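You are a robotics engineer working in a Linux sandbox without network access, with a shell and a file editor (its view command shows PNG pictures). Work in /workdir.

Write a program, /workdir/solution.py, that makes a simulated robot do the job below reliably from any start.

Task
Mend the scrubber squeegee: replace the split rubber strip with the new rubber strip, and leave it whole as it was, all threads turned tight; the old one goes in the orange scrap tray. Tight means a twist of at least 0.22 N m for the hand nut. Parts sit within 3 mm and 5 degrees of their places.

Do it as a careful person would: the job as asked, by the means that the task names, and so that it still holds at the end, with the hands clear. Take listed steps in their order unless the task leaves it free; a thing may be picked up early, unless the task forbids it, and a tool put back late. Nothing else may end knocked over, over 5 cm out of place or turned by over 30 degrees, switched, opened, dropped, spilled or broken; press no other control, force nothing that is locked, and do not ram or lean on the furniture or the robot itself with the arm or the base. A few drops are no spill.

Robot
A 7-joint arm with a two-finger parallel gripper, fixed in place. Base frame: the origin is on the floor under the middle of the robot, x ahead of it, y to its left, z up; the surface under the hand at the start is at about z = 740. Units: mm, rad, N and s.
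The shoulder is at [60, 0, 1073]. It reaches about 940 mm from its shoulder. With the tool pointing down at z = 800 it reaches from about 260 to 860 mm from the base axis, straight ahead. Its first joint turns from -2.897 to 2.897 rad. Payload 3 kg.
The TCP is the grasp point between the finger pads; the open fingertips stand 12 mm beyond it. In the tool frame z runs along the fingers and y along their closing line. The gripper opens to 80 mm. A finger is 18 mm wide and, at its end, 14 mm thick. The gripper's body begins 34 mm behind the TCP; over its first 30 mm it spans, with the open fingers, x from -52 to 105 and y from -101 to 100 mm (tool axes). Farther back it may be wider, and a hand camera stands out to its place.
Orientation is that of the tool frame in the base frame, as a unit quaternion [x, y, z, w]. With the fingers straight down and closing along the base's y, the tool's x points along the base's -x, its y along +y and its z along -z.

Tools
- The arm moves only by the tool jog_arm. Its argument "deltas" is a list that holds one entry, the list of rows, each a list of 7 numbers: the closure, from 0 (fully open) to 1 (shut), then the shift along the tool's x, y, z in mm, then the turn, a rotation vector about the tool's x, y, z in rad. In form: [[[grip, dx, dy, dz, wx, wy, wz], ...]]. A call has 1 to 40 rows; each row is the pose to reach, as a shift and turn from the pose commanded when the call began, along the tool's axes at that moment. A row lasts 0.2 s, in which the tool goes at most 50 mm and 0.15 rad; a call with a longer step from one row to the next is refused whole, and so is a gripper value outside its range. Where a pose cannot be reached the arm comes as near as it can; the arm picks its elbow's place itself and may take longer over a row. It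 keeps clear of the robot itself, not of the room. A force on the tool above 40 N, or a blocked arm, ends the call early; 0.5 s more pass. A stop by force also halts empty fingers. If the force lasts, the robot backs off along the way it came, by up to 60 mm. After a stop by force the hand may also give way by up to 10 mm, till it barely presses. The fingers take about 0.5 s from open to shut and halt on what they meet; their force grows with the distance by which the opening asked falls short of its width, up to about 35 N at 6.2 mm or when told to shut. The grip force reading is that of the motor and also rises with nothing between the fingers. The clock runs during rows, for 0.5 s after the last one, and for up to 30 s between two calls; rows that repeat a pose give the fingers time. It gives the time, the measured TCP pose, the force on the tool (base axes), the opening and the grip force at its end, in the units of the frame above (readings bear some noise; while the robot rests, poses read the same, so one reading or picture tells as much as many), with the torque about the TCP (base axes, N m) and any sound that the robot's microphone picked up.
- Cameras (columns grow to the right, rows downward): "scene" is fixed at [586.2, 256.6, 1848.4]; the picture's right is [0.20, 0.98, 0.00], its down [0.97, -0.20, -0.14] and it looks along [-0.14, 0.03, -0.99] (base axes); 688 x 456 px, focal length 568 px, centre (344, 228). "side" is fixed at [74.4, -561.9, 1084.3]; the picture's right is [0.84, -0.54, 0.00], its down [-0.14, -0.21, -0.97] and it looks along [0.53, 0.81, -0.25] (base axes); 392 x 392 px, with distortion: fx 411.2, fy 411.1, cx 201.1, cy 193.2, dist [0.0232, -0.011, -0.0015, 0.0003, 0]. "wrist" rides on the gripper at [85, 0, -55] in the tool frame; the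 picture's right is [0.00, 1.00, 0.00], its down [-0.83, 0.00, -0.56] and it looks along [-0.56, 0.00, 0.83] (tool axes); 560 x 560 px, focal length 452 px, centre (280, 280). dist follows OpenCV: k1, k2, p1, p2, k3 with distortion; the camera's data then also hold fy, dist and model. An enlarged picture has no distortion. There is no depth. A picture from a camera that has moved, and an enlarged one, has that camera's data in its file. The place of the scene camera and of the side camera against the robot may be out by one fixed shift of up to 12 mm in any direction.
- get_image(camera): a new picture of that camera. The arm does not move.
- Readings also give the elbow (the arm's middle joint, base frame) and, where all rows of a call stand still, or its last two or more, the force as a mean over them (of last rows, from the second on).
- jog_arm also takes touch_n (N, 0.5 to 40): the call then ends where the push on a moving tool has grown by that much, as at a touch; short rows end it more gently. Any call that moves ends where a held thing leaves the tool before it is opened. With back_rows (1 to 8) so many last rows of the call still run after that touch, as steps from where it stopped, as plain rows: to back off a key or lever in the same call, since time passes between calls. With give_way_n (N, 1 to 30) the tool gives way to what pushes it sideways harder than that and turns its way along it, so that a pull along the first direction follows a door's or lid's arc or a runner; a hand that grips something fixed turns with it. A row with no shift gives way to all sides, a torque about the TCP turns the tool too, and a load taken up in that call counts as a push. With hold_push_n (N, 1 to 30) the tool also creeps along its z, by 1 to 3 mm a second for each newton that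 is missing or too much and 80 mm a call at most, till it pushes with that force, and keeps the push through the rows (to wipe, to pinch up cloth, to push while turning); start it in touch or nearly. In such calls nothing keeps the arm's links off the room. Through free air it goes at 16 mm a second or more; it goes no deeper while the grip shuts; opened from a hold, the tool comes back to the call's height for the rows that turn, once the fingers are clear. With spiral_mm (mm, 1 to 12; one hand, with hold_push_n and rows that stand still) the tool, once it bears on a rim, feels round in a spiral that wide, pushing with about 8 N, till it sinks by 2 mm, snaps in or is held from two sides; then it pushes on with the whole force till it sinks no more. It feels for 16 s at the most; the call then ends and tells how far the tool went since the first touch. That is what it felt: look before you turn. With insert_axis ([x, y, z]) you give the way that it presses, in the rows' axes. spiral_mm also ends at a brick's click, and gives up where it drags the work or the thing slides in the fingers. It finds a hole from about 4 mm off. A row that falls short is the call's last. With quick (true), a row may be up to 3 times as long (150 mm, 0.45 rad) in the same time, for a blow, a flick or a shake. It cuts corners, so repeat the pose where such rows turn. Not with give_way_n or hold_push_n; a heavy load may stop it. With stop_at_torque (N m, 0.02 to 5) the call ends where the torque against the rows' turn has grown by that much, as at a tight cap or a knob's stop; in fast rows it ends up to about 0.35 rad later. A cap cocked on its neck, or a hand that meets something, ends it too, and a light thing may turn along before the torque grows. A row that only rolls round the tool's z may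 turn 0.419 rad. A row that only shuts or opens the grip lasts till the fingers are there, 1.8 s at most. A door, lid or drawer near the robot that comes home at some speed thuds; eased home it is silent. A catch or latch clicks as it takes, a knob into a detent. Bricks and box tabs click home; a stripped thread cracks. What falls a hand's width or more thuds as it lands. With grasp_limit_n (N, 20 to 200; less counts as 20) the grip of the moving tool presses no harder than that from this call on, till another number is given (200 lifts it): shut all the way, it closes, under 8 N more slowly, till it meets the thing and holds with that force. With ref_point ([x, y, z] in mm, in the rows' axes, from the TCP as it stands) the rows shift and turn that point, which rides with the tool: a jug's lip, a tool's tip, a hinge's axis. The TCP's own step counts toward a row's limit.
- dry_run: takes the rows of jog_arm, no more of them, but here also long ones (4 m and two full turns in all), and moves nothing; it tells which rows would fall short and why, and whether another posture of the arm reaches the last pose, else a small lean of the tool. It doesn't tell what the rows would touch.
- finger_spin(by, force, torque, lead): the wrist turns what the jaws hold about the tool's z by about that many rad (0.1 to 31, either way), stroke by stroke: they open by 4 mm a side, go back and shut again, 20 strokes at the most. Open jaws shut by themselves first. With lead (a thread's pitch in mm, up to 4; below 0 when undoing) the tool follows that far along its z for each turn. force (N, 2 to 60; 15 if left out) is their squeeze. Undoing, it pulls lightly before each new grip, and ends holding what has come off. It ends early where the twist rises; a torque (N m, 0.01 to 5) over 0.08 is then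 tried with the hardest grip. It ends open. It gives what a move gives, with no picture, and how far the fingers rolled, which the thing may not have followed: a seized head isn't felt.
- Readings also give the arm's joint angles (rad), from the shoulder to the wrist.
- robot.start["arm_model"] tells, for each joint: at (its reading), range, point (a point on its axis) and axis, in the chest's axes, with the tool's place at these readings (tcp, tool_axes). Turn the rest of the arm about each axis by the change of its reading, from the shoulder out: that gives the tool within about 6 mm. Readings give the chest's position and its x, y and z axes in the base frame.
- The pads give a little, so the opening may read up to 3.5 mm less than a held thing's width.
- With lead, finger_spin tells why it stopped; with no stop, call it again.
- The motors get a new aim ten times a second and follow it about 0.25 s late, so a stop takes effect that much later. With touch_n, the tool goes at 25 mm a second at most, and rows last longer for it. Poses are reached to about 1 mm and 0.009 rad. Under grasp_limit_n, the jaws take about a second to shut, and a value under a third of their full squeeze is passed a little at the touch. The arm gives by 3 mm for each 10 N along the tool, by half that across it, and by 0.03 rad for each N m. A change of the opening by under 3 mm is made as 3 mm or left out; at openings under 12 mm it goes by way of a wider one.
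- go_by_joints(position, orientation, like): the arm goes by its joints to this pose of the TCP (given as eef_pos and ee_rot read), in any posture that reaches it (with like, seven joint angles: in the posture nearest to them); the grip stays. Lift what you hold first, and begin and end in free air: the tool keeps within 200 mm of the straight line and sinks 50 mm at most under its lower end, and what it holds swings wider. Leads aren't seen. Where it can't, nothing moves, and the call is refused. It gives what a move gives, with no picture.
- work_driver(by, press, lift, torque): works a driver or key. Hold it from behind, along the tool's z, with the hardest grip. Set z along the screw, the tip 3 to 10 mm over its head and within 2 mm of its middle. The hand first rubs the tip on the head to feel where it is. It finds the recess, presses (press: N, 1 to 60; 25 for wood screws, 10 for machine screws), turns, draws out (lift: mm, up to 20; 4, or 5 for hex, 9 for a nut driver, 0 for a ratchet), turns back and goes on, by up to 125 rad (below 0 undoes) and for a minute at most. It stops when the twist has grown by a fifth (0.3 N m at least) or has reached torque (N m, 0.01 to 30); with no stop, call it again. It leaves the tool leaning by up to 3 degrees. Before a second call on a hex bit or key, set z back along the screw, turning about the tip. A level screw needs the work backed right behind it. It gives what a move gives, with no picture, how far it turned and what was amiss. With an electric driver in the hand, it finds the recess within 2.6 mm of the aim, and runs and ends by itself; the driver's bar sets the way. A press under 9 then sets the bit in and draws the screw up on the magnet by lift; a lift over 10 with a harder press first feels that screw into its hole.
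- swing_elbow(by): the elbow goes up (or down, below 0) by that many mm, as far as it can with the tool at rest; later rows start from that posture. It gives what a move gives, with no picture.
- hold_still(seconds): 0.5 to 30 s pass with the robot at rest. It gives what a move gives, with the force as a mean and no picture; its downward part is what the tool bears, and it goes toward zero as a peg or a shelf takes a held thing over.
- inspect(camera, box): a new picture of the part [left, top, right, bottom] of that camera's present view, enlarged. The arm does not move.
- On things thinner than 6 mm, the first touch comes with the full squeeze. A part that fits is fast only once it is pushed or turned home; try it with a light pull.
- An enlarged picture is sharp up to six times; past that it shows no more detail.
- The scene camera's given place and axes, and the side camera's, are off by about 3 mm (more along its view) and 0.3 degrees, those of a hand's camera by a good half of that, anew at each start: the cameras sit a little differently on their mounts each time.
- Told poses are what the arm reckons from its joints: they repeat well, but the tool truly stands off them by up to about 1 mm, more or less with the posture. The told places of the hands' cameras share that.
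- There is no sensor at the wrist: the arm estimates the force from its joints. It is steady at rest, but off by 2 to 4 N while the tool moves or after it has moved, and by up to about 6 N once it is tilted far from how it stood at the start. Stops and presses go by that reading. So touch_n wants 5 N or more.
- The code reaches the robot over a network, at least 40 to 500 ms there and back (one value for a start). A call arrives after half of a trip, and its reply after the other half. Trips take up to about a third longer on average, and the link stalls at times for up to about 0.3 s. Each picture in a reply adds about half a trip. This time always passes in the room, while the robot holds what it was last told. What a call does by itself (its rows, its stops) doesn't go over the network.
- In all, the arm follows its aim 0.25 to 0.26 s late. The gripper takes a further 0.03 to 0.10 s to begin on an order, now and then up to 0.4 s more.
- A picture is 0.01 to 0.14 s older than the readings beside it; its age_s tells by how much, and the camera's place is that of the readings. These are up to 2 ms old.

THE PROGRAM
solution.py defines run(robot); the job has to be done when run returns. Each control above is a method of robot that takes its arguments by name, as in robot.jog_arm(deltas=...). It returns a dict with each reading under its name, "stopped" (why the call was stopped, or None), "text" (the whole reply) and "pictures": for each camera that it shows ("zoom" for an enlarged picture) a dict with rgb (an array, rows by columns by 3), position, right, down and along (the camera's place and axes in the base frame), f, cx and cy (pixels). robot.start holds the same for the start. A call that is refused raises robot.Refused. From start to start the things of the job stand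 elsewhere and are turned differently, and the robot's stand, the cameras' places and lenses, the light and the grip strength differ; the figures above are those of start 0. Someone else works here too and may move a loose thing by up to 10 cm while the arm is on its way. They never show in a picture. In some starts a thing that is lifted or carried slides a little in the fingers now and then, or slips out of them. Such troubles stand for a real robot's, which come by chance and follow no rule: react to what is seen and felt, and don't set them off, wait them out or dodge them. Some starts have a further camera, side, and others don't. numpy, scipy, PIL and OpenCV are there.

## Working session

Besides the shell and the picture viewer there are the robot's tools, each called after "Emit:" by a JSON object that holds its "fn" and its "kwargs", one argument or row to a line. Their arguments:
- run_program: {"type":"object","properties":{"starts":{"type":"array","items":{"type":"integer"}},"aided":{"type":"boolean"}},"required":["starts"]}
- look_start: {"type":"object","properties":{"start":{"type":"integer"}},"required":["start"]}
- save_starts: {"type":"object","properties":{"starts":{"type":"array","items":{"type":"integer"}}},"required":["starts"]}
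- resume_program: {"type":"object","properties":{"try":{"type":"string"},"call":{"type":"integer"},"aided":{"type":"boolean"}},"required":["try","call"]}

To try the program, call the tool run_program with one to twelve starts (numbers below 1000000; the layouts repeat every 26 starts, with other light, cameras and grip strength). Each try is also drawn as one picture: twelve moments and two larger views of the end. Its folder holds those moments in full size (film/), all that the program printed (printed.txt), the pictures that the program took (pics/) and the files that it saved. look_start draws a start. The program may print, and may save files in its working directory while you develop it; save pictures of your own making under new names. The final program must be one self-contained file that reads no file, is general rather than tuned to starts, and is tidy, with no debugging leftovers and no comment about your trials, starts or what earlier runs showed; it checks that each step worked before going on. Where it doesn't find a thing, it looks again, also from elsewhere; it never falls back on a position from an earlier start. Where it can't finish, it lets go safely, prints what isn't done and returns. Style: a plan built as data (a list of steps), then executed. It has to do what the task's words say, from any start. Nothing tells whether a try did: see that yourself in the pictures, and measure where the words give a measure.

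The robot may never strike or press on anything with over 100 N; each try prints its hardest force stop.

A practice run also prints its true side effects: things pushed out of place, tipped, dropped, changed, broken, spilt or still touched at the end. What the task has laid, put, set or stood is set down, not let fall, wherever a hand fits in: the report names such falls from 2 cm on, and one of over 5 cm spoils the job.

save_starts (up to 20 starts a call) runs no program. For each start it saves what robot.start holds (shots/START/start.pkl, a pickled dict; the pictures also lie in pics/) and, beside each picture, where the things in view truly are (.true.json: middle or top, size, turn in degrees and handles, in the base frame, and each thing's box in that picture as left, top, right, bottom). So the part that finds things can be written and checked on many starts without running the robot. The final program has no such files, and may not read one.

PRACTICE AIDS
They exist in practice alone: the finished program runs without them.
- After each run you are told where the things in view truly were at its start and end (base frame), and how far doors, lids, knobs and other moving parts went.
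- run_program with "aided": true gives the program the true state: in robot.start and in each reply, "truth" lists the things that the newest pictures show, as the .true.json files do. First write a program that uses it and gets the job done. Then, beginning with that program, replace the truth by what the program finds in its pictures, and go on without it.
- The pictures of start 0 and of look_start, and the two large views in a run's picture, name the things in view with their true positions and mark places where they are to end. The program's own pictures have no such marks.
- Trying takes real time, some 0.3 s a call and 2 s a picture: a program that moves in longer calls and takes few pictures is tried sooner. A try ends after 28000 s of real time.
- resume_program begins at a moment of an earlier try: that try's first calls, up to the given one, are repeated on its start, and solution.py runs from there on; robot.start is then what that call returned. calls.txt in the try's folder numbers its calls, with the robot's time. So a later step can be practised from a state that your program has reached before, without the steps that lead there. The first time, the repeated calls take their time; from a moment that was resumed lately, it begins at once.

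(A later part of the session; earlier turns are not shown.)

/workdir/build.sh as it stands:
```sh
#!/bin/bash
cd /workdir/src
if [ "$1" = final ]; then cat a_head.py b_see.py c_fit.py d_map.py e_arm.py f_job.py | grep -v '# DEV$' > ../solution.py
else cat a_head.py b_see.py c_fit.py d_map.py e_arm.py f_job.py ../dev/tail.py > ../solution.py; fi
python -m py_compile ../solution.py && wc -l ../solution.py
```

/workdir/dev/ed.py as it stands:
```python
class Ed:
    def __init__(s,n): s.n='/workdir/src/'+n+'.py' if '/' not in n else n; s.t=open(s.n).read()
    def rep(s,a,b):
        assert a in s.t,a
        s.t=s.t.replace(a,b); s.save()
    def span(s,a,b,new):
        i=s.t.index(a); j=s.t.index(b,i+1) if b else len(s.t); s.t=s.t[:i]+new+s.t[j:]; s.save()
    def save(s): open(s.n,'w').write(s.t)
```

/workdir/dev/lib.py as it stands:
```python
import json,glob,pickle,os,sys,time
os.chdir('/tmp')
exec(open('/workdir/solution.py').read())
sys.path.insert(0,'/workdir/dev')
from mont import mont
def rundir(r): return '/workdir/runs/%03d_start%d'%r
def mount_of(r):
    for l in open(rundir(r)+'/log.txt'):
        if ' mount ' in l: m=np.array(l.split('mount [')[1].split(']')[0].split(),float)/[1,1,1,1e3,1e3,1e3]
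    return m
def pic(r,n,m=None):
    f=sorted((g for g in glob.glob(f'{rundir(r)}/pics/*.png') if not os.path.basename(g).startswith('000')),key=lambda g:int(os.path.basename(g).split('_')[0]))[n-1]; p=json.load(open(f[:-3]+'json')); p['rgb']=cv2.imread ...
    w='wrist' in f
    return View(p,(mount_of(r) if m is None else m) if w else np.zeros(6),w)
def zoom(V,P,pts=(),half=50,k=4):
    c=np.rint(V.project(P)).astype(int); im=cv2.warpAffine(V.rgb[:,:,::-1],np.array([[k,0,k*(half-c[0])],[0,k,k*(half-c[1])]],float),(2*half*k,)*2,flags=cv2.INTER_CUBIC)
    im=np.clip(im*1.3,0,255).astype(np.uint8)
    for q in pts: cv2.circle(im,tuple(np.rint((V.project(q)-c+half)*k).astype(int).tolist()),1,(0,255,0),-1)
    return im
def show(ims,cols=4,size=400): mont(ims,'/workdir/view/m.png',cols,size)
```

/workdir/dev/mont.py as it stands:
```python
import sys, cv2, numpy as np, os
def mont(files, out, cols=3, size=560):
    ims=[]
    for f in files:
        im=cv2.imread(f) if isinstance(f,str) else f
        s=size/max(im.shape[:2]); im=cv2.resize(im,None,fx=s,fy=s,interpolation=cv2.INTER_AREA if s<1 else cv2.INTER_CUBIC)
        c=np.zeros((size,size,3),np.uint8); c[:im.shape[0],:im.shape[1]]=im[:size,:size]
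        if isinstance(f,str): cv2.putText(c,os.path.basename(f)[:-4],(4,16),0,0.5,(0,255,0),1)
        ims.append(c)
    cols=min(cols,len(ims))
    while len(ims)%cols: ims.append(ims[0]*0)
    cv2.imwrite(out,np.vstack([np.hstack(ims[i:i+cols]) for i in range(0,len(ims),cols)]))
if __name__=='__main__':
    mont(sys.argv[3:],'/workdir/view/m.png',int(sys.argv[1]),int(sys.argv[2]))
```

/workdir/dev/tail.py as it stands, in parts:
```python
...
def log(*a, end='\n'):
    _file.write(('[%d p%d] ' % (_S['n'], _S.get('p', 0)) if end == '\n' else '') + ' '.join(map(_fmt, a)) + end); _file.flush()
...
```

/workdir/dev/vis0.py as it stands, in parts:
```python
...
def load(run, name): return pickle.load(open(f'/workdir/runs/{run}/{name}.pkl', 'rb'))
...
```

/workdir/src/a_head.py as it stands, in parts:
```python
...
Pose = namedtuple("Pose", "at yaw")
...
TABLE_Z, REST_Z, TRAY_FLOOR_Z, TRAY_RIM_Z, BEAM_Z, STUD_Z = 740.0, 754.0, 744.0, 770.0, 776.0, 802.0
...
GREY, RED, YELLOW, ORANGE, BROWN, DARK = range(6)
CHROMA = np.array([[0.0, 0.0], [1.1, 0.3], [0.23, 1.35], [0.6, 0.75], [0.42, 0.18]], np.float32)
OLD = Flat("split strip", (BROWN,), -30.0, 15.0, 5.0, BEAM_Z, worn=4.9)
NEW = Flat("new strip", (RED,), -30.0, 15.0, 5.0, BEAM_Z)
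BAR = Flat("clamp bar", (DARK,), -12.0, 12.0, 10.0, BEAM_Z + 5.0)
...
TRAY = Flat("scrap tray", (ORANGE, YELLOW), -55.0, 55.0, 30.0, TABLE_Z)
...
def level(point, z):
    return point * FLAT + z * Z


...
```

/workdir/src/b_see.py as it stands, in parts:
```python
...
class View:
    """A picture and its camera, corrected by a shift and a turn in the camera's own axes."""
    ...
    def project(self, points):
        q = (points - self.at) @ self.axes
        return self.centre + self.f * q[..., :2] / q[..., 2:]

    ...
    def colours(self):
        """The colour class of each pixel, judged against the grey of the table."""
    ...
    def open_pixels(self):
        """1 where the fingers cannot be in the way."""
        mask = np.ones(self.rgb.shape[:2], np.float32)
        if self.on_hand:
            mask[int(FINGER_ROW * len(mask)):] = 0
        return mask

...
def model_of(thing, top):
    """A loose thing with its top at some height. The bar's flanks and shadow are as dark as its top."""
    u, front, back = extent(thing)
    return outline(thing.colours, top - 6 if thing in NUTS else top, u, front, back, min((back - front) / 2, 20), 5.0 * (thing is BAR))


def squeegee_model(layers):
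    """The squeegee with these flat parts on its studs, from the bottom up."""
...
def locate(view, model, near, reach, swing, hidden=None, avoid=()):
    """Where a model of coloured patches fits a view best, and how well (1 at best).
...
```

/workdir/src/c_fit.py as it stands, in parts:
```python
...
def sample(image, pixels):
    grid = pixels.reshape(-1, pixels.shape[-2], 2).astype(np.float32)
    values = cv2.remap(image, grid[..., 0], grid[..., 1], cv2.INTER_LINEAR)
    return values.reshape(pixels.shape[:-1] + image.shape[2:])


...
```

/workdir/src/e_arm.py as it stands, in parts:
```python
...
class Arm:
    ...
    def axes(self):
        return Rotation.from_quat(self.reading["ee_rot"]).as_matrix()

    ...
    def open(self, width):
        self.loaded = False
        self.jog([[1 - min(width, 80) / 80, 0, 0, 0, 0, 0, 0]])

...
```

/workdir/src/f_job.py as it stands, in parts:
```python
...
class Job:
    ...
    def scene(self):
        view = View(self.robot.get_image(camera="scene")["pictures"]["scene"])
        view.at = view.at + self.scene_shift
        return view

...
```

Emit:
{"fn": "save_starts", "kwargs": {
  "starts": [148,149,150,151,152,153,154,155,156,157,158,159,160,161,162,163,164,165,166,167]
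}}

```text
shots/148: start.pkl, pics/000_scene.true.json, pics/000_wrist.true.json, pics/000_side.true.json
shots/149: start.pkl, pics/000_scene.true.json, pics/000_wrist.true.json, pics/000_side.true.json
shots/150: start.pkl, pics/000_scene.true.json, pics/000_wrist.true.json, pics/000_side.true.json
shots/151: start.pkl, pics/000_scene.true.json, pics/000_wrist.true.json, pics/000_side.true.json
shots/152: start.pkl, pics/000_scene.true.json, pics/000_wrist.true.json, pics/000_side.true.json
shots/153: start.pkl, pics/000_scene.true.json, pics/000_wrist.true.json, pics/000_side.true.json
shots/154: start.pkl, pics/000_scene.true.json, pics/000_wrist.true.json, pics/000_side.true.json
shots/155: start.pkl, pics/000_scene.true.json, pics/000_wrist.true.json, pics/000_side.true.json
shots/156: start.pkl, pics/000_scene.true.json, pics/000_wrist.true.json, pics/000_side.true.json
shots/157: start.pkl, pics/000_scene.true.json, pics/000_wrist.true.json, pics/000_side.true.json
shots/158: start.pkl, pics/000_scene.true.json, pics/000_wrist.true.json, pics/000_side.true.json
shots/159: start.pkl, pics/000_scene.true.json, pics/000_wrist.true.json, pics/000_side.true.json
shots/160: start.pkl, pics/000_scene.true.json, pics/000_wrist.true.json, pics/000_side.true.json
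shots/161: start.pkl, pics/000_scene.true.json, pics/000_wrist.true.json, pics/000_side.true.json
shots/162: start.pkl, pics/000_scene.true.json, pics/000_wrist.true.json, pics/000_side.true.json
shots/163: start.pkl, pics/000_scene.true.json, pics/000_wrist.true.json, pics/000_side.true.json
shots/164: start.pkl, pics/000_scene.true.json, pics/000_wrist.true.json, pics/000_side.true.json
shots/165: start.pkl, pics/000_scene.true.json, pics/000_wrist.true.json, pics/000_side.true.json
shots/166: start.pkl, pics/000_scene.true.json, pics/000_wrist.true.json, pics/000_side.true.json
shots/167: start.pkl, pics/000_scene.true.json, pics/000_wrist.true.json, pics/000_side.true.json
```

```bash
cd /workdir; cat > dev/t25.py <<'EOF'
exec(open('/workdir/dev/lib.py').read())
def shot(n):
    st=pickle.load(open(f'/workdir/shots/{n}/start.pkl','rb'))
    th=json.load(open(f'/workdir/shots/{n}/pics/000_scene.true.json'))['things']
    return st,th
def chroma_of(V):
    r, g, b = np.moveaxis(np.log(cv2.GaussianBlur(V.rgb, (0, 0), 0.8) + 4), -1, 0)
    chroma, light = np.stack([r - g, g - b], -1), (r + g + b) / 3
    grey = (chroma[..., 0] < 0.22) & (chroma[..., 1] < 0.3)
    m=np.median(chroma[grey], axis=0)
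    return chroma-m, light-np.percentile(light[grey],70), m, np.exp(np.percentile(light[grey],70))
starts=sorted(int(x) for x in os.listdir('/workdir/shots'))
if __name__=='__main__':
  rows=[]
  for n in starts:
    st,th=shot(n); V=View(st['pictures']['scene']); ch,li,m,l70=chroma_of(V)
    out=[]
    for t in th:
        c=np.array(t.get('centre',t.get('top'))); y=np.radians(t['yaw']); u,v=axes(y)
        if t['name'].startswith('orange'):
            P=np.array([c+a*u+b*v for a in np.linspace(-30,30,7) for b in np.linspace(-150,150,31)])
        elif t['name'].startswith('new'):
            P=np.array([c+a*u+b*v+2.5*Z for a in np.linspace(-140,140,31) for b in np.linspace(-10,10,5)])
        else: continue
        px=V.project(P)[None]
        s=sample(ch.astype(np.float32),px)[0]; l=sample(li.astype(np.float32),px)[0]; rgb=sample(V.rgb,px)[0]
        out.append('%s %s %s l%.2f %s'%(t['name'][:3],np.percentile(s[:,0],[20,50,80]),np.percentile(s[:,1],[20,50,80]),np.median(l),np.median(rgb,0).astype(int)))
    print(n,m,'%d'%l70,' | '.join(out))
EOF
python dev/t25.py | sed 's/  */ /g'
```

```text
0 [0.13 0.15] 104 new [1.07 1.11 1.15] [0.22 0.25 0.28] l-1.03 [96 24 14] | ora [0.57 0.59 0.6 ] [0.61 0.67 0.72] l-0.52 [125 59 24]
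1 [0.14 0.16] 136 new [1.04 1.08 1.12] [0.18 0.21 0.24] l-0.95 [131 35 23] | ora [0.57 0.58 0.59] [0.67 0.73 0.77] l-0.59 [158 75 28]
2 [0.08 0.14] 146 new [1.02 1.05 1.09] [0.24 0.25 0.28] l-1.14 [108 32 20] | ora [0.59 0.6 0.61] [0.74 0.77 0.81] l-0.67 [154 76 28]
3 [0.11 0.16] 139 new [0.98 1.06 1.1 ] [0.15 0.19 0.21] l-0.99 [121 35 24] | ora [0.57 0.58 0.59] [0.68 0.72 0.76] l-0.70 [143 69 26]
4 [0.12 0.16] 111 new [1.02 1.09 1.13] [0.2 0.25 0.28] l-1.08 [93 24 14] | ora [0.58 0.59 0.6 ] [0.73 0.77 0.8 ] l-0.62 [126 60 21]
5 [0.12 0.21] 112 new [0.99 1.07 1.12] [0.2 0.26 0.3 ] l-1.21 [81 22 12] | ora [0.59 0.59 0.6 ] [0.76 0.8 0.84] l-0.71 [120 56 18]
6 [0.12 0.2 ] 142 new [1.02 1.05 1.09] [0.17 0.2 0.22] l-1.11 [113 32 20] | ora [0.01 0.56 0.57] [0. 0.59 0.66] l-0.59 [143 78 32]
7 [0.09 0.13] 112 new [0.4 1.01 1.09] [0.06 0.21 0.27] l-1.05 [85 27 17] | ora [0.59 0.6 0.61] [0.75 0.8 0.84] l-0.72 [115 55 19]
8 [0.06 0.13] 135 new [1.03 1.06 1.09] [0.17 0.19 0.21] l-0.99 [116 34 23] | ora [-0.03 -0.02 0.33] [-0.08 -0.03 0.22] l-0.02 [148 133 122]
9 [0.08 0.18] 130 new [1.03 1.07 1.11] [0.16 0.19 0.22] l-1.17 [94 27 17] | ora [0.56 0.57 0.59] [0.6 0.63 0.68] l-0.58 [143 72 30]
10 [0.09 0.13] 116 new [1.07 1.11 1.14] [0.25 0.27 0.29] l-1.15 [88 24 15] | ora [0.6 0.61 0.61] [0.76 0.79 0.82] l-0.65 [128 62 22]
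11 [0.06 0.16] 140 new [0.99 1.03 1.06] [0.16 0.19 0.21] l-1.00 [116 36 24] | ora [0.54 0.55 0.56] [0.57 0.61 0.64] l-0.55 [154 81 35]
12 [0.11 0.17] 129 new [0.97 1.06 1.1 ] [0.15 0.21 0.24] l-1.06 [104 30 19] | ora [0.58 0.59 0.6 ] [0.73 0.76 0.79] l-0.71 [134 64 22]
13 [0.1 0.15] 142 new [1.04 1.08 1.11] [0.22 0.24 0.26] l-1.07 [118 33 21] | ora [0.58 0.59 0.6 ] [0.73 0.76 0.79] l-0.63 [159 77 28]
14 [0.09 0.17] 137 new [1.03 1.07 1.1 ] [0.17 0.19 0.22] l-1.06 [112 33 21] | ora [0.01 0.56 0.58] [0.03 0.64 0.72] l-0.65 [140 72 29]
15 [0.09 0.11] 122 new [1.06 1.1 1.14] [0.19 0.22 0.26] l-1.10 [95 26 17] | ora [0.6 0.61 0.62] [0.77 0.81 0.85] l-0.73 [124 59 21]
16 [0.1 0.13] 117 new [1.05 1.09 1.12] [0.23 0.25 0.27] l-1.11 [94 25 16] | ora [0.57 0.6 0.61] [0.68 0.75 0.78] l-0.59 [132 65 24]
17 [0.1 0.17] 126 new [1.03 1.07 1.11] [0.22 0.25 0.28] l-1.17 [95 26 16] | ora [0.53 0.55 0.56] [0.48 0.54 0.58] l-0.40 [158 81 39]
18 [0.14 0.18] 123 new [1.04 1.08 1.11] [0.22 0.25 0.29] l-1.09 [103 28 16] | ora [0.56 0.57 0.58] [0.58 0.62 0.65] l-0.53 [146 70 29]
19 [0.09 0.17] 138 new [1.04 1.08 1.11] [0.22 0.25 0.28] l-1.16 [105 30 18] | ora [-0.04 -0.01 0.01] [-0.09 -0.02 0.04] l-0.01 [156 137 117]
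20 [0.07 0.16] 111 new [1.03 1.08 1.13] [0.19 0.23 0.27] l-1.11 [86 24 15] | ora [0.56 0.59 0.61] [0.7 0.77 0.84] l-0.68 [112 58 20]
21 [0.07 0.12] 120 new [0.95 1.05 1.11] [0.14 0.21 0.25] l-1.15 [87 25 17] | ora [0.58 0.59 0.6 ] [0.71 0.74 0.79] l-0.73 [117 58 21]
22 [0.09 0.15] 109 new [1.05 1.1 1.14] [0.23 0.26 0.29] l-1.12 [85 23 14] | ora [0.6 0.61 0.62] [0.76 0.81 0.85] l-0.71 [115 55 18]
23 [0.09 0.18] 117 new [1.03 1.06 1.1 ] [0.17 0.21 0.25] l-1.03 [99 28 18] | ora [0.55 0.57 0.59] [0.56 0.63 0.68] l-0.54 [134 67 27]
24 [0.11 0.16] 133 new [1.03 1.06 1.11] [0.21 0.24 0.26] l-1.13 [103 29 18] | ora [0.52 0.53 0.55] [0.44 0.5 0.53] l-0.46 [155 80 40]
25 [0.12 0.16] 118 new [1.08 1.13 1.17] [0.26 0.29 0.32] l-1.32 [80 20 11] | ora [0.59 0.6 0.6 ] [0.75 0.77 0.81] l-0.68 [128 60 21]
26 [0.08 0.18] 138 new [0.67 1.03 1.09] [0.04 0.14 0.18] l-1.05 [105 33 22] | ora [0.56 0.57 0.59] [0.62 0.66 0.72] l-0.66 [143 71 28]
27 [0.21 0.2 ] 137 new [1.02 1.07 1.12] [0.23 0.28 0.32] l-1.06 [127 32 18] | ora [0.04 0.52 0.57] [0.05 0.45 0.54] l-0.46 [167 81 40]
28 [0.08 0.15] 114 new [1.04 1.09 1.13] [0.17 0.19 0.22] l-1.14 [86 23 15] | ora [0.55 0.57 0.58] [0.51 0.6 0.67] l-0.58 [121 62 27]
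29 [0.09 0.15] 119 new [1.06 1.1 1.13] [0.21 0.24 0.27] l-0.99 [109 30 19] | ora [0.58 0.6 0.61] [0.69 0.74 0.78] l-0.60 [135 65 24]
30 [0.08 0.15] 135 new [1.04 1.07 1.11] [0.19 0.24 0.26] l-1.09 [110 31 20] | ora [0.56 0.57 0.58] [0.62 0.66 0.69] l-0.61 [144 73 30]
31 [0.07 0.15] 127 new [1.02 1.06 1.09] [0.15 0.19 0.21] l-1.13 [93 27 18] | ora [0.52 0.53 0.55] [0.42 0.48 0.52] l-0.43 [145 78 40]
32 [0.09 0.14] 113 new [1.04 1.08 1.11] [0.17 0.19 0.22] l-1.13 [85 23 16] | ora [0.57 0.58 0.59] [0.62 0.66 0.7 ] l-0.62 [119 59 24]
33 [0.08 0.12] 121 new [1.04 1.07 1.11] [0.2 0.23 0.26] l-1.04 [100 28 18] | ora [0.01 0.59 0.61] [0.02 0.71 0.77] l-0.62 [124 65 26]
34 [0.12 0.18] 137 new [1.04 1.07 1.1 ] [0.17 0.21 0.24] l-1.07 [116 32 20] | ora [0.56 0.57 0.58] [0.65 0.69 0.73] l-0.60 [155 76 29]
35 [0.01 0.12] 125 new [0.93 1.05 1.09] [0.15 0.21 0.26] l-0.98 [97 33 22] | ora [0.57 0.59 0.6 ] [0.66 0.72 0.77] l-0.55 [140 75 30]
36 [0.09 0.17] 117 new [1.03 1.07 1.11] [0.16 0.18 0.21] l-1.09 [91 26 17] | ora [0.02 0.54 0.55] [0.04 0.47 0.52] l-0.55 [115 64 31]
37 [0.04 0.13] 126 new [1.04 1.07 1.11] [0.2 0.23 0.25] l-1.05 [100 30 20] | ora [0.58 0.59 0.61] [0.73 0.76 0.8 ] l-0.58 [140 73 27]
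100 [0.09 0.14] 137 new [1.03 1.07 1.11] [0.21 0.24 0.26] l-1.12 [105 30 20] | ora [0.58 0.59 0.61] [0.71 0.76 0.79] l-0.63 [151 74 28]
101 [0.1 0.17] 118 new [1.02 1.07 1.12] [0.2 0.24 0.26] l-1.12 [91 25 15] | ora [0.57 0.59 0.6 ] [0.64 0.71 0.75] l-0.64 [127 61 24]
102 [0.09 0.12] 116 new [0.99 1.07 1.12] [0.17 0.22 0.25] l-0.98 [101 29 19] | ora [0.57 0.59 0.6 ] [0.63 0.72 0.76] l-0.51 [139 70 28]
103 [0.12 0.18] 111 new [1.06 1.09 1.12] [0.23 0.26 0.29] l-1.13 [87 23 13] | ora [0.57 0.58 0.59] [0.64 0.69 0.74] l-0.61 [122 58 22]
104 [0.08 0.14] 134 new [0. 1.07 1.13] [-0.02 0.24 0.29] l-1.14 [102 29 18] | ora [0.59 0.6 0.61] [0.76 0.79 0.83] l-0.71 [140 68 24]
105 [0.09 0.16] 98 new [1.08 1.12 1.17] [0.24 0.26 0.28] l-0.95 [95 25 15] | ora [0.61 0.62 0.63] [0.77 0.81 0.86] l-0.63 [111 53 17]
106 [0.12 0.17] 117 new [1.06 1.1 1.13] [0.21 0.23 0.26] l-1.19 [89 23 14] | ora [-0.04 0.15 0.59] [-0.1 0.01 0.75] l-0.67 [121 59 33]
107 [0.07 0.1 ] 119 new [0.87 1.05 1.11] [0.16 0.21 0.24] l-0.99 [99 30 20] | ora [0.01 0.6 0.61] [0.02 0.75 0.8 ] l-0.61 [121 64 25]
108 [0.11 0.17] 115 new [0.52 1.05 1.12] [0.06 0.23 0.26] l-1.08 [89 27 17] | ora [-0.06 0.04 0.6 ] [-0.11 0.08 0.79] l-0.67 [102 59 22]
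109 [0.05 0.15] 94 new [1.07 1.1 1.16] [0.21 0.25 0.3 ] l-1.11 [72 20 12] | ora [0.57 0.58 0.59] [0.58 0.64 0.69] l-0.48 [110 57 24]
110 [0.03 0.07] 114 new [-0.01 -0. 0.02] [-0.04 -0.01 0.04] l-0.03 [112 108 103] | ora [0.59 0.6 0.61] [0.75 0.78 0.82] l-0.72 [109 56 21]
111 [0.13 0.15] 138 new [1.04 1.07 1.11] [0.23 0.25 0.27] l-1.08 [116 31 20] | ora [0.58 0.59 0.6 ] [0.69 0.75 0.78] l-0.59 [161 77 29]
112 [0.06 0.13] 115 new [1.05 1.1 1.13] [0.19 0.21 0.24] l-1.02 [97 27 18] | ora [-0.03 -0.02 0.58] [-0.09 -0.06 0.66] l0.07 [135 120 112]
113 [0.11 0.15] 121 new [-0.01 0.03 1.08] [-0. 0.06 0.28] l-1.20 [86 28 22] | ora [0.58 0.59 0.6 ] [0.75 0.79 0.83] l-0.71 [125 60 21]
114 [0.11 0.19] 127 new [1.03 1.08 1.1 ] [0.17 0.2 0.23] l-1.18 [94 26 16] | ora [0.53 0.54 0.56] [0.49 0.53 0.57] l-0.54 [140 71 32]
115 [0.12 0.18] 116 new [1.05 1.09 1.12] [0.21 0.23 0.25] l-1.06 [100 27 16] | ora [-0. 0. 0.05] [-0.03 0.02 0.08] l-0.17 [123 97 77]
116 [0.1 0.14] 118 new [1.04 1.07 1.1 ] [0.16 0.19 0.22] l-0.88 [116 32 22] | ora [0. 0.53 0.59] [0.01 0.56 0.7 ] l-0.51 [133 70 30]
117 [0.11 0.19] 131 new [1.01 1.05 1.09] [0.17 0.2 0.22] l-0.97 [120 34 21] | ora [0.55 0.56 0.57] [0.59 0.62 0.65] l-0.51 [155 77 32]
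118 [0.13 0.21] 117 new [1.03 1.08 1.11] [0.18 0.21 0.24] l-1.14 [93 25 15] | ora [-0.08 0. 0.58] [-0.15 -0. 0.72] l-0.63 [128 63 27]
119 [0.08 0.13] 117 new [1.03 1.08 1.12] [0.2 0.23 0.26] l-0.96 [105 30 20] | ora [0.59 0.6 0.62] [0.71 0.76 0.8 ] l-0.62 [130 62 23]
120 [0.1 0.16] 130 new [1.03 1.07 1.12] [0.17 0.2 0.23] l-1.17 [97 27 18] | ora [0.56 0.57 0.59] [0.58 0.64 0.69] l-0.66 [133 66 28]
121 [0.13 0.21] 108 new [1.06 1.1 1.13] [0.2 0.23 0.26] l-1.23 [77 20 11] | ora [0.58 0.59 0.6 ] [0.73 0.77 0.81] l-0.70 [116 54 18]
122 [0.1 0.17] 110 new [1.03 1.08 1.12] [0.17 0.21 0.25] l-1.12 [85 23 14] | ora [0.55 0.57 0.58] [0.52 0.6 0.65] l-0.57 [121 60 26]
123 [0.1 0.15] 101 new [0.6 1.05 1.12] [0.05 0.21 0.26] l-1.21 [68 19 12] | ora [-0.08 -0.07 -0.05] [-0.17 -0.15 -0.12] l0.25 [131 126 123]
124 [0.11 0.21] 124 new [1.04 1.08 1.12] [0.17 0.21 0.25] l-1.23 [88 24 14] | ora [0.58 0.59 0.6 ] [0.68 0.73 0.77] l-0.71 [129 62 21]
125 [0.12 0.18] 121 new [1.02 1.08 1.12] [0.17 0.2 0.25] l-1.27 [82 22 13] | ora [0.55 0.57 0.58] [0.61 0.65 0.7 ] l-0.68 [125 60 23]
126 [0.12 0.19] 134 new [1.04 1.08 1.11] [0.17 0.19 0.21] l-1.15 [102 28 18] | ora [0.59 0.6 0.61] [0.69 0.73 0.76] l-0.74 [135 64 23]
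127 [0.1 0.15] 145 new [1.04 1.08 1.11] [0.22 0.24 0.25] l-0.95 [137 39 25] | ora [0.59 0.6 0.61] [0.76 0.79 0.82] l-0.66 [161 77 27]
128 [0.09 0.16] 103 new [1.09 1.13 1.17] [0.28 0.3 0.33] l-1.21 [77 20 11] | ora [0.6 0.61 0.62] [0.79 0.82 0.86] l-0.65 [115 55 18]
129 [0.06 0.14] 133 new [1.02 1.06 1.09] [0.17 0.19 0.21] l-1.08 [103 31 21] | ora [0.54 0.55 0.57] [0.53 0.57 0.61] l-0.50 [146 78 37]
130 [0.02 0.09] 121 new [1.04 1.08 1.11] [0.17 0.2 0.22] l-0.99 [99 30 21] | ora [0.53 0.59 0.6 ] [0.54 0.71 0.75] l-0.57 [127 69 28]
131 [0.09 0.12] 112 new [1.05 1.09 1.13] [0.18 0.2 0.23] l-0.91 [107 30 20] | ora [0.01 0.05 0.6 ] [0.03 0.09 0.73] l-0.60 [109 60 25]
132 [0.08 0.13] 123 new [1.06 1.11 1.15] [0.21 0.25 0.28] l-1.19 [89 24 15] | ora [0.6 0.61 0.62] [0.75 0.79 0.83] l-0.69 [129 62 22]
133 [0.09 0.13] 116 new [1.07 1.11 1.14] [0.24 0.26 0.29] l-1.07 [96 26 16] | ora [0.59 0.6 0.61] [0.73 0.76 0.8 ] l-0.68 [122 59 21]
134 [0.08 0.15] 135 new [1.03 1.07 1.12] [0.2 0.23 0.26] l-1.10 [111 31 19] | ora [0.57 0.58 0.59] [0.72 0.76 0.79] l-0.66 [143 72 26]
135 [0.12 0.14] 128 new [1.03 1.07 1.1 ] [0.21 0.24 0.27] l-1.06 [108 30 19] | ora [0.54 0.55 0.57] [0.5 0.56 0.61] l-0.46 [153 77 36]
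136 [0.1 0.16] 131 new [-0.02 0.01 1.09] [-0.05 0.01 0.27] l-0.02 [144 128 106] | ora [0.59 0.6 0.61] [0.76 0.79 0.83] l-0.70 [138 66 23]
137 [0.02 0.17] 129 new [1.02 1.06 1.09] [0.16 0.18 0.2 ] l-1.05 [100 31 21] | ora [0.56 0.57 0.58] [0.62 0.66 0.7 ] l-0.61 [132 71 29]
138 [0.11 0.17] 119 new [1.03 1.08 1.12] [0.16 0.21 0.25] l-1.09 [97 26 17] | ora [0.56 0.57 0.59] [0.68 0.71 0.76] l-0.60 [134 66 24]
139 [0.03 0.1 ] 130 new [0.02 1.05 1.11] [0.01 0.22 0.26] l-1.15 [92 27 19] | ora [0.6 0.6 0.61] [0.75 0.78 0.81] l-0.73 [124 63 23]
140 [0.12 0.18] 114 new [1.05 1.09 1.12] [0.23 0.26 0.29] l-1.13 [92 25 14] | ora [0.54 0.55 0.56] [0.49 0.54 0.58] l-0.45 [139 69 32]
141 [0.08 0.15] 120 new [1.04 1.08 1.11] [0.2 0.22 0.24] l-1.11 [93 27 17] | ora [0.58 0.59 0.6 ] [0.67 0.72 0.76] l-0.64 [129 64 24]
142 [0.06 0.12] 109 new [1.06 1.09 1.12] [0.22 0.24 0.27] l-1.01 [94 27 17] | ora [0.6 0.61 0.62] [0.74 0.78 0.81] l-0.55 [129 63 24]
143 [0.12 0.15] 128 new [1.04 1.07 1.11] [0.18 0.21 0.25] l-0.99 [115 31 21] | ora [0.57 0.59 0.6 ] [0.7 0.74 0.78] l-0.66 [138 66 24]
144 [0.11 0.19] 125 new [-0.02 -0.01 0.2 ] [-0.04 -0.01 0.02] l-0.28 [103 93 79] | ora [0.57 0.58 0.59] [0.73 0.75 0.79] l-0.71 [131 63 22]
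145 [0.07 0.15] 144 new [1.02 1.06 1.09] [0.19 0.21 0.24] l-1.05 [116 35 23] | ora [0.55 0.56 0.57] [0.53 0.6 0.63] l-0.56 [153 79 37]
146 [0.1 0.14] 150 new [1.03 1.06 1.1 ] [0.21 0.24 0.27] l-1.08 [121 35 23] | ora [0.59 0.6 0.61] [0.75 0.79 0.83] l-0.68 [161 78 28]
147 [0.11 0.14] 119 new [1.05 1.09 1.13] [0.21 0.24 0.27] l-1.04 [102 28 18] | ora [0. 0.04 0.59] [0.03 0.1 0.73] l-0.57 [128 68 29]
148 [0.06 0.15] 105 new [-0.02 -0.01 1.08] [-0.04 -0.02 0.27] l0.01 [112 105 91] | ora [0.59 0.6 0.61] [0.82 0.86 0.9 ] l-0.77 [103 51 15]
149 [0.1 0.18] 143 new [1.01 1.05 1.08] [0.17 0.18 0.2 ] l-1.12 [111 32 21] | ora [0.55 0.56 0.57] [0.52 0.57 0.6 ] l-0.56 [157 79 36]
150 [0.09 0.12] 128 new [1.04 1.08 1.12] [0.21 0.24 0.27] l-1.16 [93 26 17] | ora [0.59 0.6 0.61] [0.72 0.76 0.8 ] l-0.66 [136 66 25]
151 [0.12 0.14] 116 new [1.06 1.11 1.15] [0.23 0.28 0.33] l-1.21 [85 22 13] | ora [0.59 0.6 0.61] [0.74 0.78 0.84] l-0.64 [131 62 22]
152 [0.08 0.15] 137 new [1.03 1.07 1.1 ] [0.23 0.25 0.27] l-1.09 [109 31 19] | ora [0.59 0.6 0.61] [0.73 0.77 0.81] l-0.64 [149 73 27]
153 [0.04 0.14] 111 new [0.94 1.07 1.12] [0.16 0.2 0.23] l-1.10 [80 24 16] | ora [0.59 0.6 0.61] [0.69 0.73 0.78] l-0.72 [106 54 20]
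154 [0.04 0.12] 116 new [1.04 1.08 1.11] [0.21 0.23 0.26] l-1.14 [84 25 16] | ora [0.58 0.59 0.6 ] [0.71 0.74 0.78] l-0.63 [121 63 24]
155 [0.07 0.14] 115 new [0.99 1.06 1.11] [0.17 0.22 0.25] l-0.98 [100 29 19] | ora [0.58 0.6 0.61] [0.7 0.75 0.8 ] l-0.54 [136 69 25]
156 [0.07 0.13] 126 new [1.01 1.08 1.12] [0.21 0.25 0.28] l-1.16 [93 27 17] | ora [0.6 0.61 0.62] [0.77 0.8 0.83] l-0.75 [124 61 21]
157 [0.09 0.17] 108 new [-0. 0.97 1.13] [-0.02 0.16 0.28] l-1.04 [90 26 17] | ora [0.59 0.61 0.62] [0.77 0.83 0.89] l-0.74 [111 53 16]
158 [0.06 0.14] 115 new [1.05 1.09 1.12] [0.23 0.25 0.27] l-1.10 [90 26 16] | ora [0.6 0.61 0.61] [0.72 0.76 0.79] l-0.59 [130 64 24]
159 [0.18 0.16] 113 new [1.05 1.1 1.14] [0.21 0.24 0.27] l-1.04 [104 26 16] | ora [0.58 0.59 0.6 ] [0.67 0.71 0.76] l-0.63 [130 58 22]
160 [0.09 0.18] 126 new [1.03 1.07 1.1 ] [0.18 0.23 0.26] l-1.07 [104 29 18] | ora [0.56 0.57 0.58] [0.59 0.63 0.66] l-0.59 [136 69 28]
161 [0.14 0.16] 121 new [1.06 1.09 1.13] [0.24 0.27 0.31] l-1.15 [96 25 15] | ora [0.56 0.58 0.59] [0.59 0.65 0.7 ] l-0.56 [139 66 27]
162 [0.1 0.11] 126 new [1.04 1.08 1.11] [0.2 0.22 0.24] l-1.06 [103 28 19] | ora [0.57 0.58 0.59] [0.61 0.65 0.69] l-0.57 [141 69 30]
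163 [0.11 0.11] 135 new [1.04 1.07 1.1 ] [0.22 0.24 0.26] l-1.09 [107 30 20] | ora [0.59 0.6 0.61] [0.74 0.76 0.8 ] l-0.67 [146 69 26]
164 [0.07 0.15] 123 new [1.03 1.08 1.11] [0.17 0.2 0.23] l-0.96 [111 32 21] | ora [0.46 0.58 0.59] [0.43 0.69 0.73] l-0.51 [144 76 29]
165 [0.1 0.16] 123 new [1.04 1.08 1.12] [0.2 0.23 0.25] l-1.14 [95 26 16] | ora [0.58 0.59 0.6 ] [0.72 0.76 0.82] l-0.65 [133 64 23]
166 [0.14 0.18] 117 new [1.06 1.1 1.13] [0.25 0.28 0.31] l-1.14 [94 25 14] | ora [0.59 0.59 0.6 ] [0.74 0.78 0.82] l-0.62 [138 63 22]
167 [0.11 0.17] 135 new [1.05 1.08 1.11] [0.22 0.25 0.27] l-1.06 [114 32 19] | ora [0.58 0.59 0.6 ] [0.71 0.75 0.78] l-0.58 [160 77 28]
```

```bash
cd /workdir; cat > dev/t26.py <<'EOF'
exec(open('/workdir/dev/t25.py').read().split("if __name__")[0])
def chroma_of(V):
    r, g, b = np.moveaxis(np.log(cv2.GaussianBlur(V.rgb, (0, 0), 0.8) + 4), -1, 0)
    chroma, light = np.stack([r - g, g - b], -1), (r + g + b) / 3
    grey = (chroma[..., 0] < 0.32) & (chroma[..., 1] < 0.36)
    m=np.median(chroma[grey], axis=0)
    return chroma-m, light-np.percentile(light[grey],70), m, np.exp(np.percentile(light[grey],70))
ims=[]
for s in range(26,38):
    H=np.zeros((200,200)); ms=[]
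    fs=sorted(glob.glob(f'/workdir/runs/027_start{s}/pics/*wrist.png'))
    for f in fs[::2]:
        p=json.load(open(f[:-3]+'json')); p['rgb']=cv2.imread(f)[:,:,::-1].copy()
        V=View(p,on_hand=True); ch,li,m,l=chroma_of(V); ms.append(np.r_[m,l])
        c=ch[:400].reshape(-1,2)
        H+=np.histogram2d(c[:,1],c[:,0],bins=200,range=[[-0.4,2.0],[-0.4,2.0]])[0]
    print(s,len(fs),np.percentile(ms,[5,50,95],axis=0).T.ravel())
    im=cv2.applyColorMap((255*np.log1p(H)/np.log1p(H.max())).astype(np.uint8),cv2.COLORMAP_INFERNO)
    im=cv2.resize(im,None,fx=2,fy=2,interpolation=0)
    for c in CHROMA: cv2.circle(im,tuple(((c+0.4)/2.4*400).astype(int).tolist()),3,(0,255,0),1)
    cv2.putText(im,str(s),(350,20),0,0.6,(255,255,255),1); ims.append(im)
show(ims,4,400)
EOF
python dev/t26.py
```

```text
26 36 [  0.05   0.05   0.06   0.09   0.11   0.14 110.34 131.47 142.32]
27 1 [  0.03   0.03   0.03   0.09   0.09   0.09 139.01 139.01 139.01]
28 87 [  0.08   0.08   0.09   0.06   0.08   0.1   93.68 107.6  123.82]
29 90 [  0.08   0.09   0.1    0.11   0.14   0.17  88.8  107.05 133.46]
30 91 [  0.05   0.06   0.07   0.09   0.12   0.15 102.64 120.88 145.58]
31 57 [  0.07   0.07   0.08   0.08   0.1    0.13 109.92 131.17 158.46]
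32 82 [  0.03   0.04   0.05   0.03   0.06   0.08 122.76 151.24 173.06]
33 82 [  0.07   0.08   0.09   0.06   0.09   0.12  82.   105.97 123.81]
34 108 [  0.09   0.1    0.12   0.1    0.13   0.17 108.19 142.12 163.13]
35 87 [  0.05   0.05   0.06   0.09   0.11   0.13 104.24 116.54 138.23]
36 88 [  0.07   0.08   0.09   0.09   0.11   0.15 101.93 119.03 141.02]
37 92 [  0.1    0.11   0.11   0.1    0.13   0.15  98.86 111.99 146.51]
```

View /workdir/view/m.png

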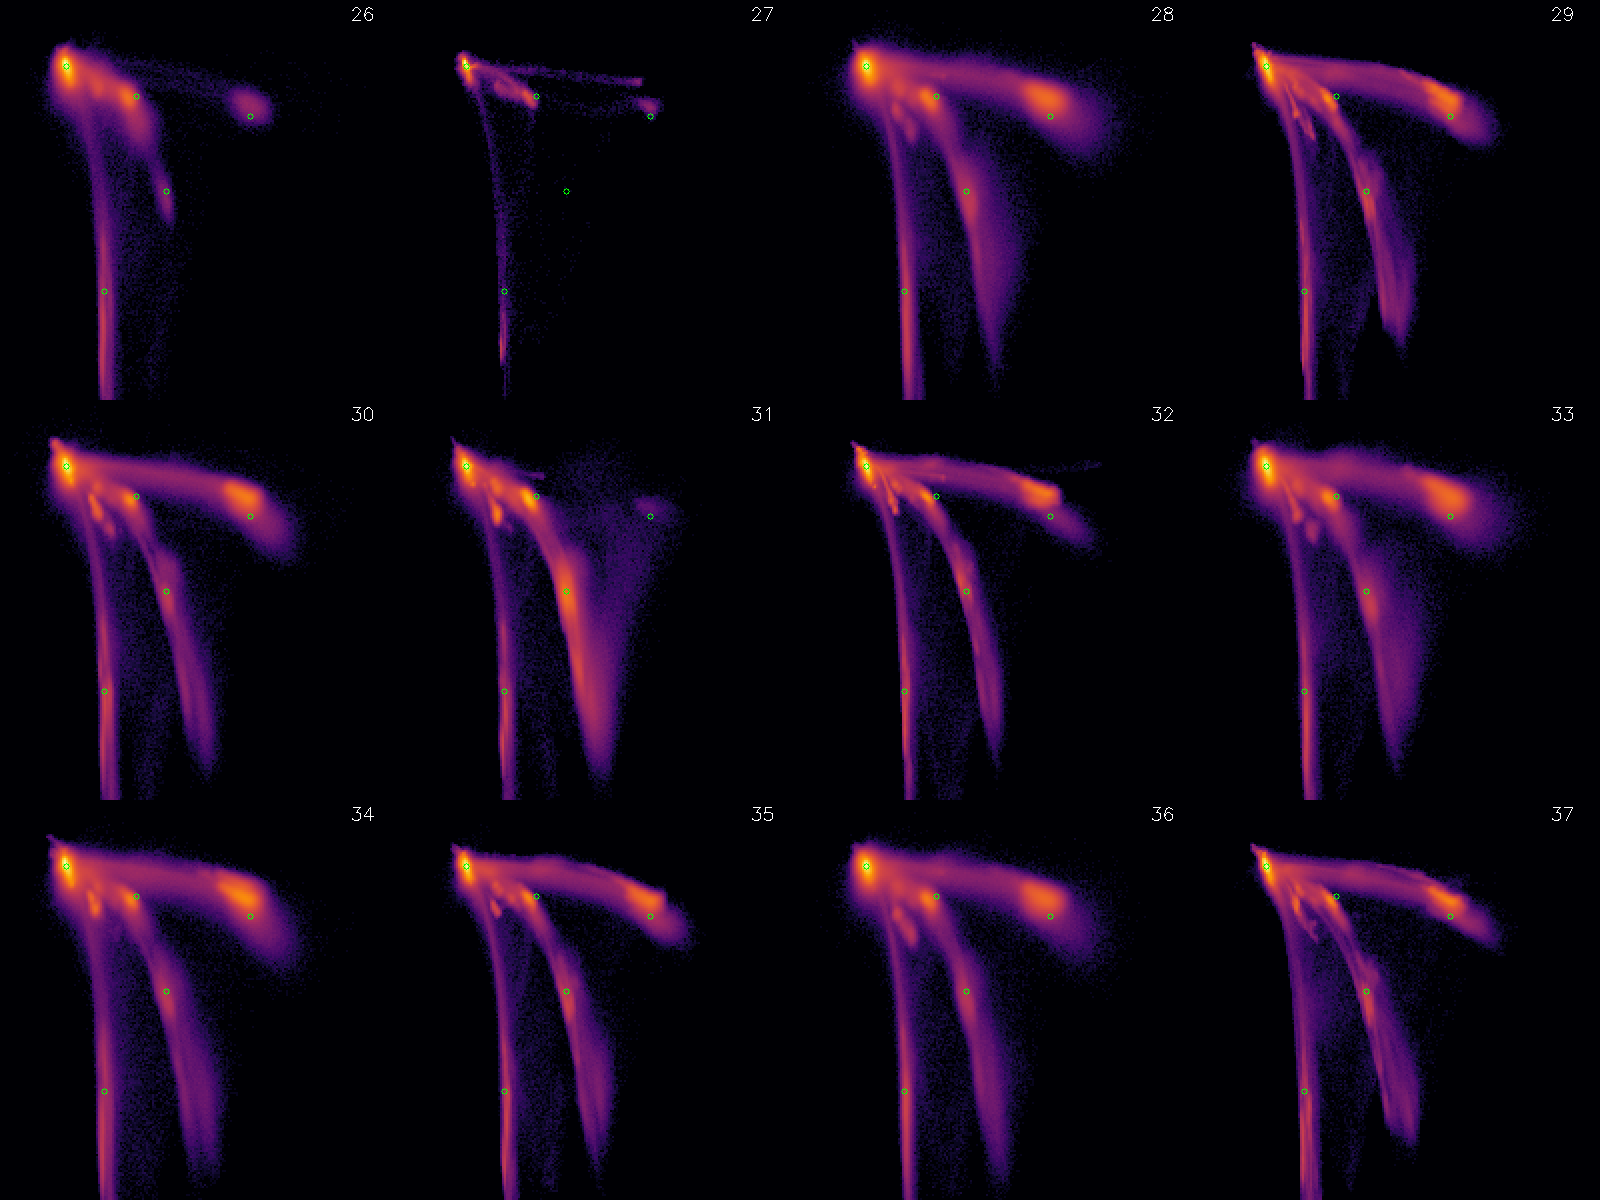

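```bash
cd /workdir/src; cp -r /workdir/src /workdir/dev/src_027; PYTHONPATH=../dev python - <<'EOF'
from ed import Ed
e=Ed('a_head')
e.rep('''CHROMA = np.array([[0.0, 0.0], [1.1, 0.3], [0.23, 1.35], [0.6, 0.75], [0.42, 0.18]], np.float32)
''','''PALETTE = {(0.0, 0.0): GREY, (1.05, 0.22): RED, (0.41, 0.18): BROWN,
           (0.21, 0.95): YELLOW, (0.23, 1.5): YELLOW, (0.56, 0.54): ORANGE, (0.64, 0.95): ORANGE, (0.76, 1.5): ORANGE}
''')
e.rep('(ORANGE, YELLOW), -55.0','(ORANGE,), -55.0')
e=Ed('b_see')
e.rep('''        """The colour class of each pixel, judged against the grey of the table."""''','''        """The class of each pixel: the palette's nearest in log(red / green) and log(green / blue), the table being grey."""''')
e.rep('''grey = (chroma[..., 0] < 0.22) & (chroma[..., 1] < 0.3)''','''grey = (chroma[..., 0] < 0.32) & (chroma[..., 1] < 0.36)''')
e.rep('''        classes = np.linalg.norm(chroma[..., None, :] - CHROMA, axis=-1).argmin(-1)
''','''        nearest = np.linalg.norm(chroma[..., None, :] - np.array(list(PALETTE), np.float32), axis=-1).argmin(-1)
        classes = np.array(list(PALETTE.values()))[nearest]
''')
e=Ed('c_fit')
e.rep('np.isin(view.colours(), (YELLOW, ORANGE)) * view.open_pixels()','(view.colours() == YELLOW) * view.open_pixels()')
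EOF
cd ..; ./build.sh; cat > dev/t27.py <<'EOF'
exec(open('/workdir/dev/t25.py').read().split("if __name__")[0])
PAL=np.array([[128,128,128],[0,0,255],[0,255,255],[0,140,255],[40,80,130],[0,0,0]],np.uint8)
if __name__=='__main__':
  ims=[]
  for s in (27,31):
    fs=sorted(glob.glob(f'/workdir/runs/027_start{s}/pics/*scene.png'))
    V=pic((27,s),1) if s==27 else None
    f=fs[1]; p=json.load(open(f[:-3]+'json')); p['rgb']=cv2.imread(f)[:,:,::-1].copy(); V=View(p)
    ims+= [V.rgb[:,:,::-1].astype(np.uint8), PAL[V.colours()]]
  cv2.imwrite('/workdir/view/m.png',np.vstack([np.hstack(ims[:2]),np.hstack(ims[2:])]))
  for n in starts:
    st,th=shot(n); V=View(st['pictures']['scene']); T={t['name']:t for t in th}
    out=[]
    t=T.get('clamp bar')
    if t:
        P=Pose(level(np.array(t['centre']),TABLE_Z),np.radians(t['yaw']))
        r=max((locate(V,squeegee_model([OLD,BAR]),P._replace(yaw=P.yaw+k),20,0.1) for k in (0,np.pi)),key=lambda x:x[1]); out.append('sq %.2f'%r[1])
    for nm,thing,top in (('new rubber strip',NEW,759),('orange scrap tray',TRAY,770)):
        t=T.get(nm)
        if t:
            P=Pose(level(np.array(t.get('centre',t.get('top'))),top),np.radians(t['yaw'])+(np.pi/2 if thing is TRAY else 0))
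            out.append('%s %.2f'%(nm[:3],locate(V,model_of(thing,top),P,20,0.1)[1]))
    print(n,*out,end=' | ')
EOF
python dev/t27.py
```

```text
1411 ../solution.py
0 sq 0.83 new 0.96 ora 0.96 | 1 sq 0.89 new 0.95 ora 0.93 | 2 sq 0.83 new 0.97 ora 0.98 | 3 sq 0.89 new 0.93 ora 0.92 | 4 sq 0.86 new 0.95 ora 0.92 | 5 sq 0.88 new 0.95 ora 0.97 | 6 sq 0.80 new 0.93 ora 0.48 | 7 sq 0.87 new 0.95 ora 0.95 | 8 sq 0.89 new 0.93 ora 0.02 | 9 sq 0.81 new 0.94 ora 0.94 | 10 sq 0.84 new 0.96 ora 0.96 | 11 sq 0.78 new 0.94 ora 0.93 | 12 sq 0.88 new 0.92 ora 0.95 | 13 sq 0.90 new 0.96 ora 0.95 | 14 sq 0.89 new 0.93 ora 0.48 | 15 sq 0.89 new 0.95 ora 0.96 | 16 sq 0.90 new 0.96 ora 0.68 | 17 sq 0.76 new 0.96 ora 0.93 | 18 sq 0.84 new 0.97 ora 0.96 | 19 sq 0.86 new 0.97 ora -0.16 | 20 sq 0.90 new 0.95 ora 0.70 | 21 sq 0.67 new 0.83 ora 0.95 | 22 sq 0.87 new 0.96 ora 0.97 | 23 sq 0.74 new 0.95 ora 0.88 | 24 sq 0.78 new 0.96 ora 0.87 | 25 sq 0.88 new 0.96 ora 0.97 | 26 sq 0.81 new 0.90 ora 0.95 | 27 sq 0.72 new 0.95 ora 0.43 | 28 sq 0.84 new 0.96 ora 0.93 | 29 sq 0.91 new 0.96 ora 0.86 | 30 sq 0.83 new 0.96 ora 0.95 | 31 sq 0.68 new 0.95 ora 0.83 | 32 sq 0.82 new 0.94 ora 0.91 | 33 sq 0.91 new 0.96 ora 0.52 | 34 sq 0.82 new 0.94 ora 0.93 | 35 sq 0.89 new 0.95 ora 0.86 | 36 sq 0.77 new 0.95 ora 0.50 | 37 sq 0.88 new 0.95 ora 0.87 | 100 sq 0.89 new 0.95 ora 0.96 | 101 sq 0.82 new 0.94 ora 0.91 | 102 sq 0.90 new 0.97 ora 0.74 | 103 sq 0.80 new 0.96 ora 0.95 | 104 sq 0.87 new 0.68 ora 0.97 | 105 sq 0.91 new 0.97 ora 0.84 | 106 sq 0.74 new 0.95 ora 0.42 | 107 sq 0.89 new 0.97 ora 0.63 | 108 sq 0.87 new 0.95 ora 0.34 | 109 sq 0.78 new 0.96 ora 0.95 | 110 sq 0.84 new 0.27 ora 0.97 | 111 sq 0.89 new 0.96 ora 0.87 | 112 sq 0.84 new 0.96 ora 0.01 | 113 sq 0.88 new 0.44 ora 0.96 | 114 sq 0.79 new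 0.95 ora 0.89 | 115 sq 0.88 new 0.95 ora -0.11 | 116 sq 0.88 new 0.94 ora 0.35 | 117 sq 0.76 new 0.94 ora 0.91 | 118 sq 0.90 new 0.93 ora 0.35 | 119 sq 0.91 new 0.94 ora 0.97 | 120 sq 0.82 new 0.94 ora 0.94 | 121 sq 0.88 new 0.95 ora 0.95 | 122 sq 0.78 new 0.95 ora 0.91 | 123 sq 0.88 new 0.95 ora -0.12 | 124 sq 0.89 new 0.95 ora 0.97 | 125 sq 0.75 new 0.92 ora 0.90 | 126 sq 0.87 new 0.94 ora 0.94 | 127 sq 0.90 new 0.97 ora 0.96 | 128 sq 0.83 new 0.97 ora 0.97 | 129 sq 0.70 new 0.95 ora 0.93 | 130 sq 0.89 new 0.94 ora 0.71 | 131 sq 0.91 new 0.96 ora 0.19 | 132 sq 0.88 new 0.95 ora 0.94 | 133 sq 0.90 new 0.96 ora 0.97 | 134 sq 0.87 new 0.95 ora 0.92 | 135 sq 0.74 new 0.96 ora 0.89 | 136 sq 0.91 new 0.42 ora 0.97 | 137 sq 0.82 new 0.92 ora 0.93 | 138 sq 0.73 new 0.94 ora 0.91 | 139 sq 0.90 new 0.74 ora 0.97 | 140 sq 0.79 new 0.96 ora 0.91 | 141 sq 0.89 new 0.95 ora 0.71 | 142 sq 0.91 new 0.97 ora 0.96 | 143 sq 0.87 new 0.94 ora 0.94 | 144 sq 0.79 new 0.23 ora 0.95 | 145 sq 0.82 new 0.95 ora 0.95 | 146 sq 0.90 new 0.96 ora 0.96 | 147 sq 0.89 new 0.96 ora 0.20 | 148 sq 0.65 new 0.37 ora 0.96 | 149 sq 0.82 new 0.94 ora 0.94 | 150 sq 0.90 new 0.96 ora 0.97 | 151 sq 0.87 new 0.96 ora 0.93 | 152 sq 0.88 new 0.96 ora 0.90 | 153 sq 0.87 new 0.94 ora 0.91 | 154 sq 0.88 new 0.95 ora 0.95 | 155 sq 0.89 new 0.96 ora 0.93 | 156 sq 0.86 new 0.83 ora 0.96 | 157 sq 0.89 new 0.51 ora 0.96 | 158 sq 0.84 new 0.97 ora 0.96 | 159 sq 0.85 new 0.95 ora 0.88 | 160 sq 0.81 new 0.95 ora 0.94 | 161 sq 0.82 new 0.96 ora 0.96 | 162 sq 0.79 new 0.96 ora 0.96 | 163 sq 0.88 new 0.96 ora 0.95 | 164 sq 0.90 new 0.94 ora 0.72 | 165 sq 0.88 new 0.94 ora 0.92 | 166 sq 0.85 new 0.95 ora 0.91 | 167 sq 0.91 new 0.97 ora 0.82 | 
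```

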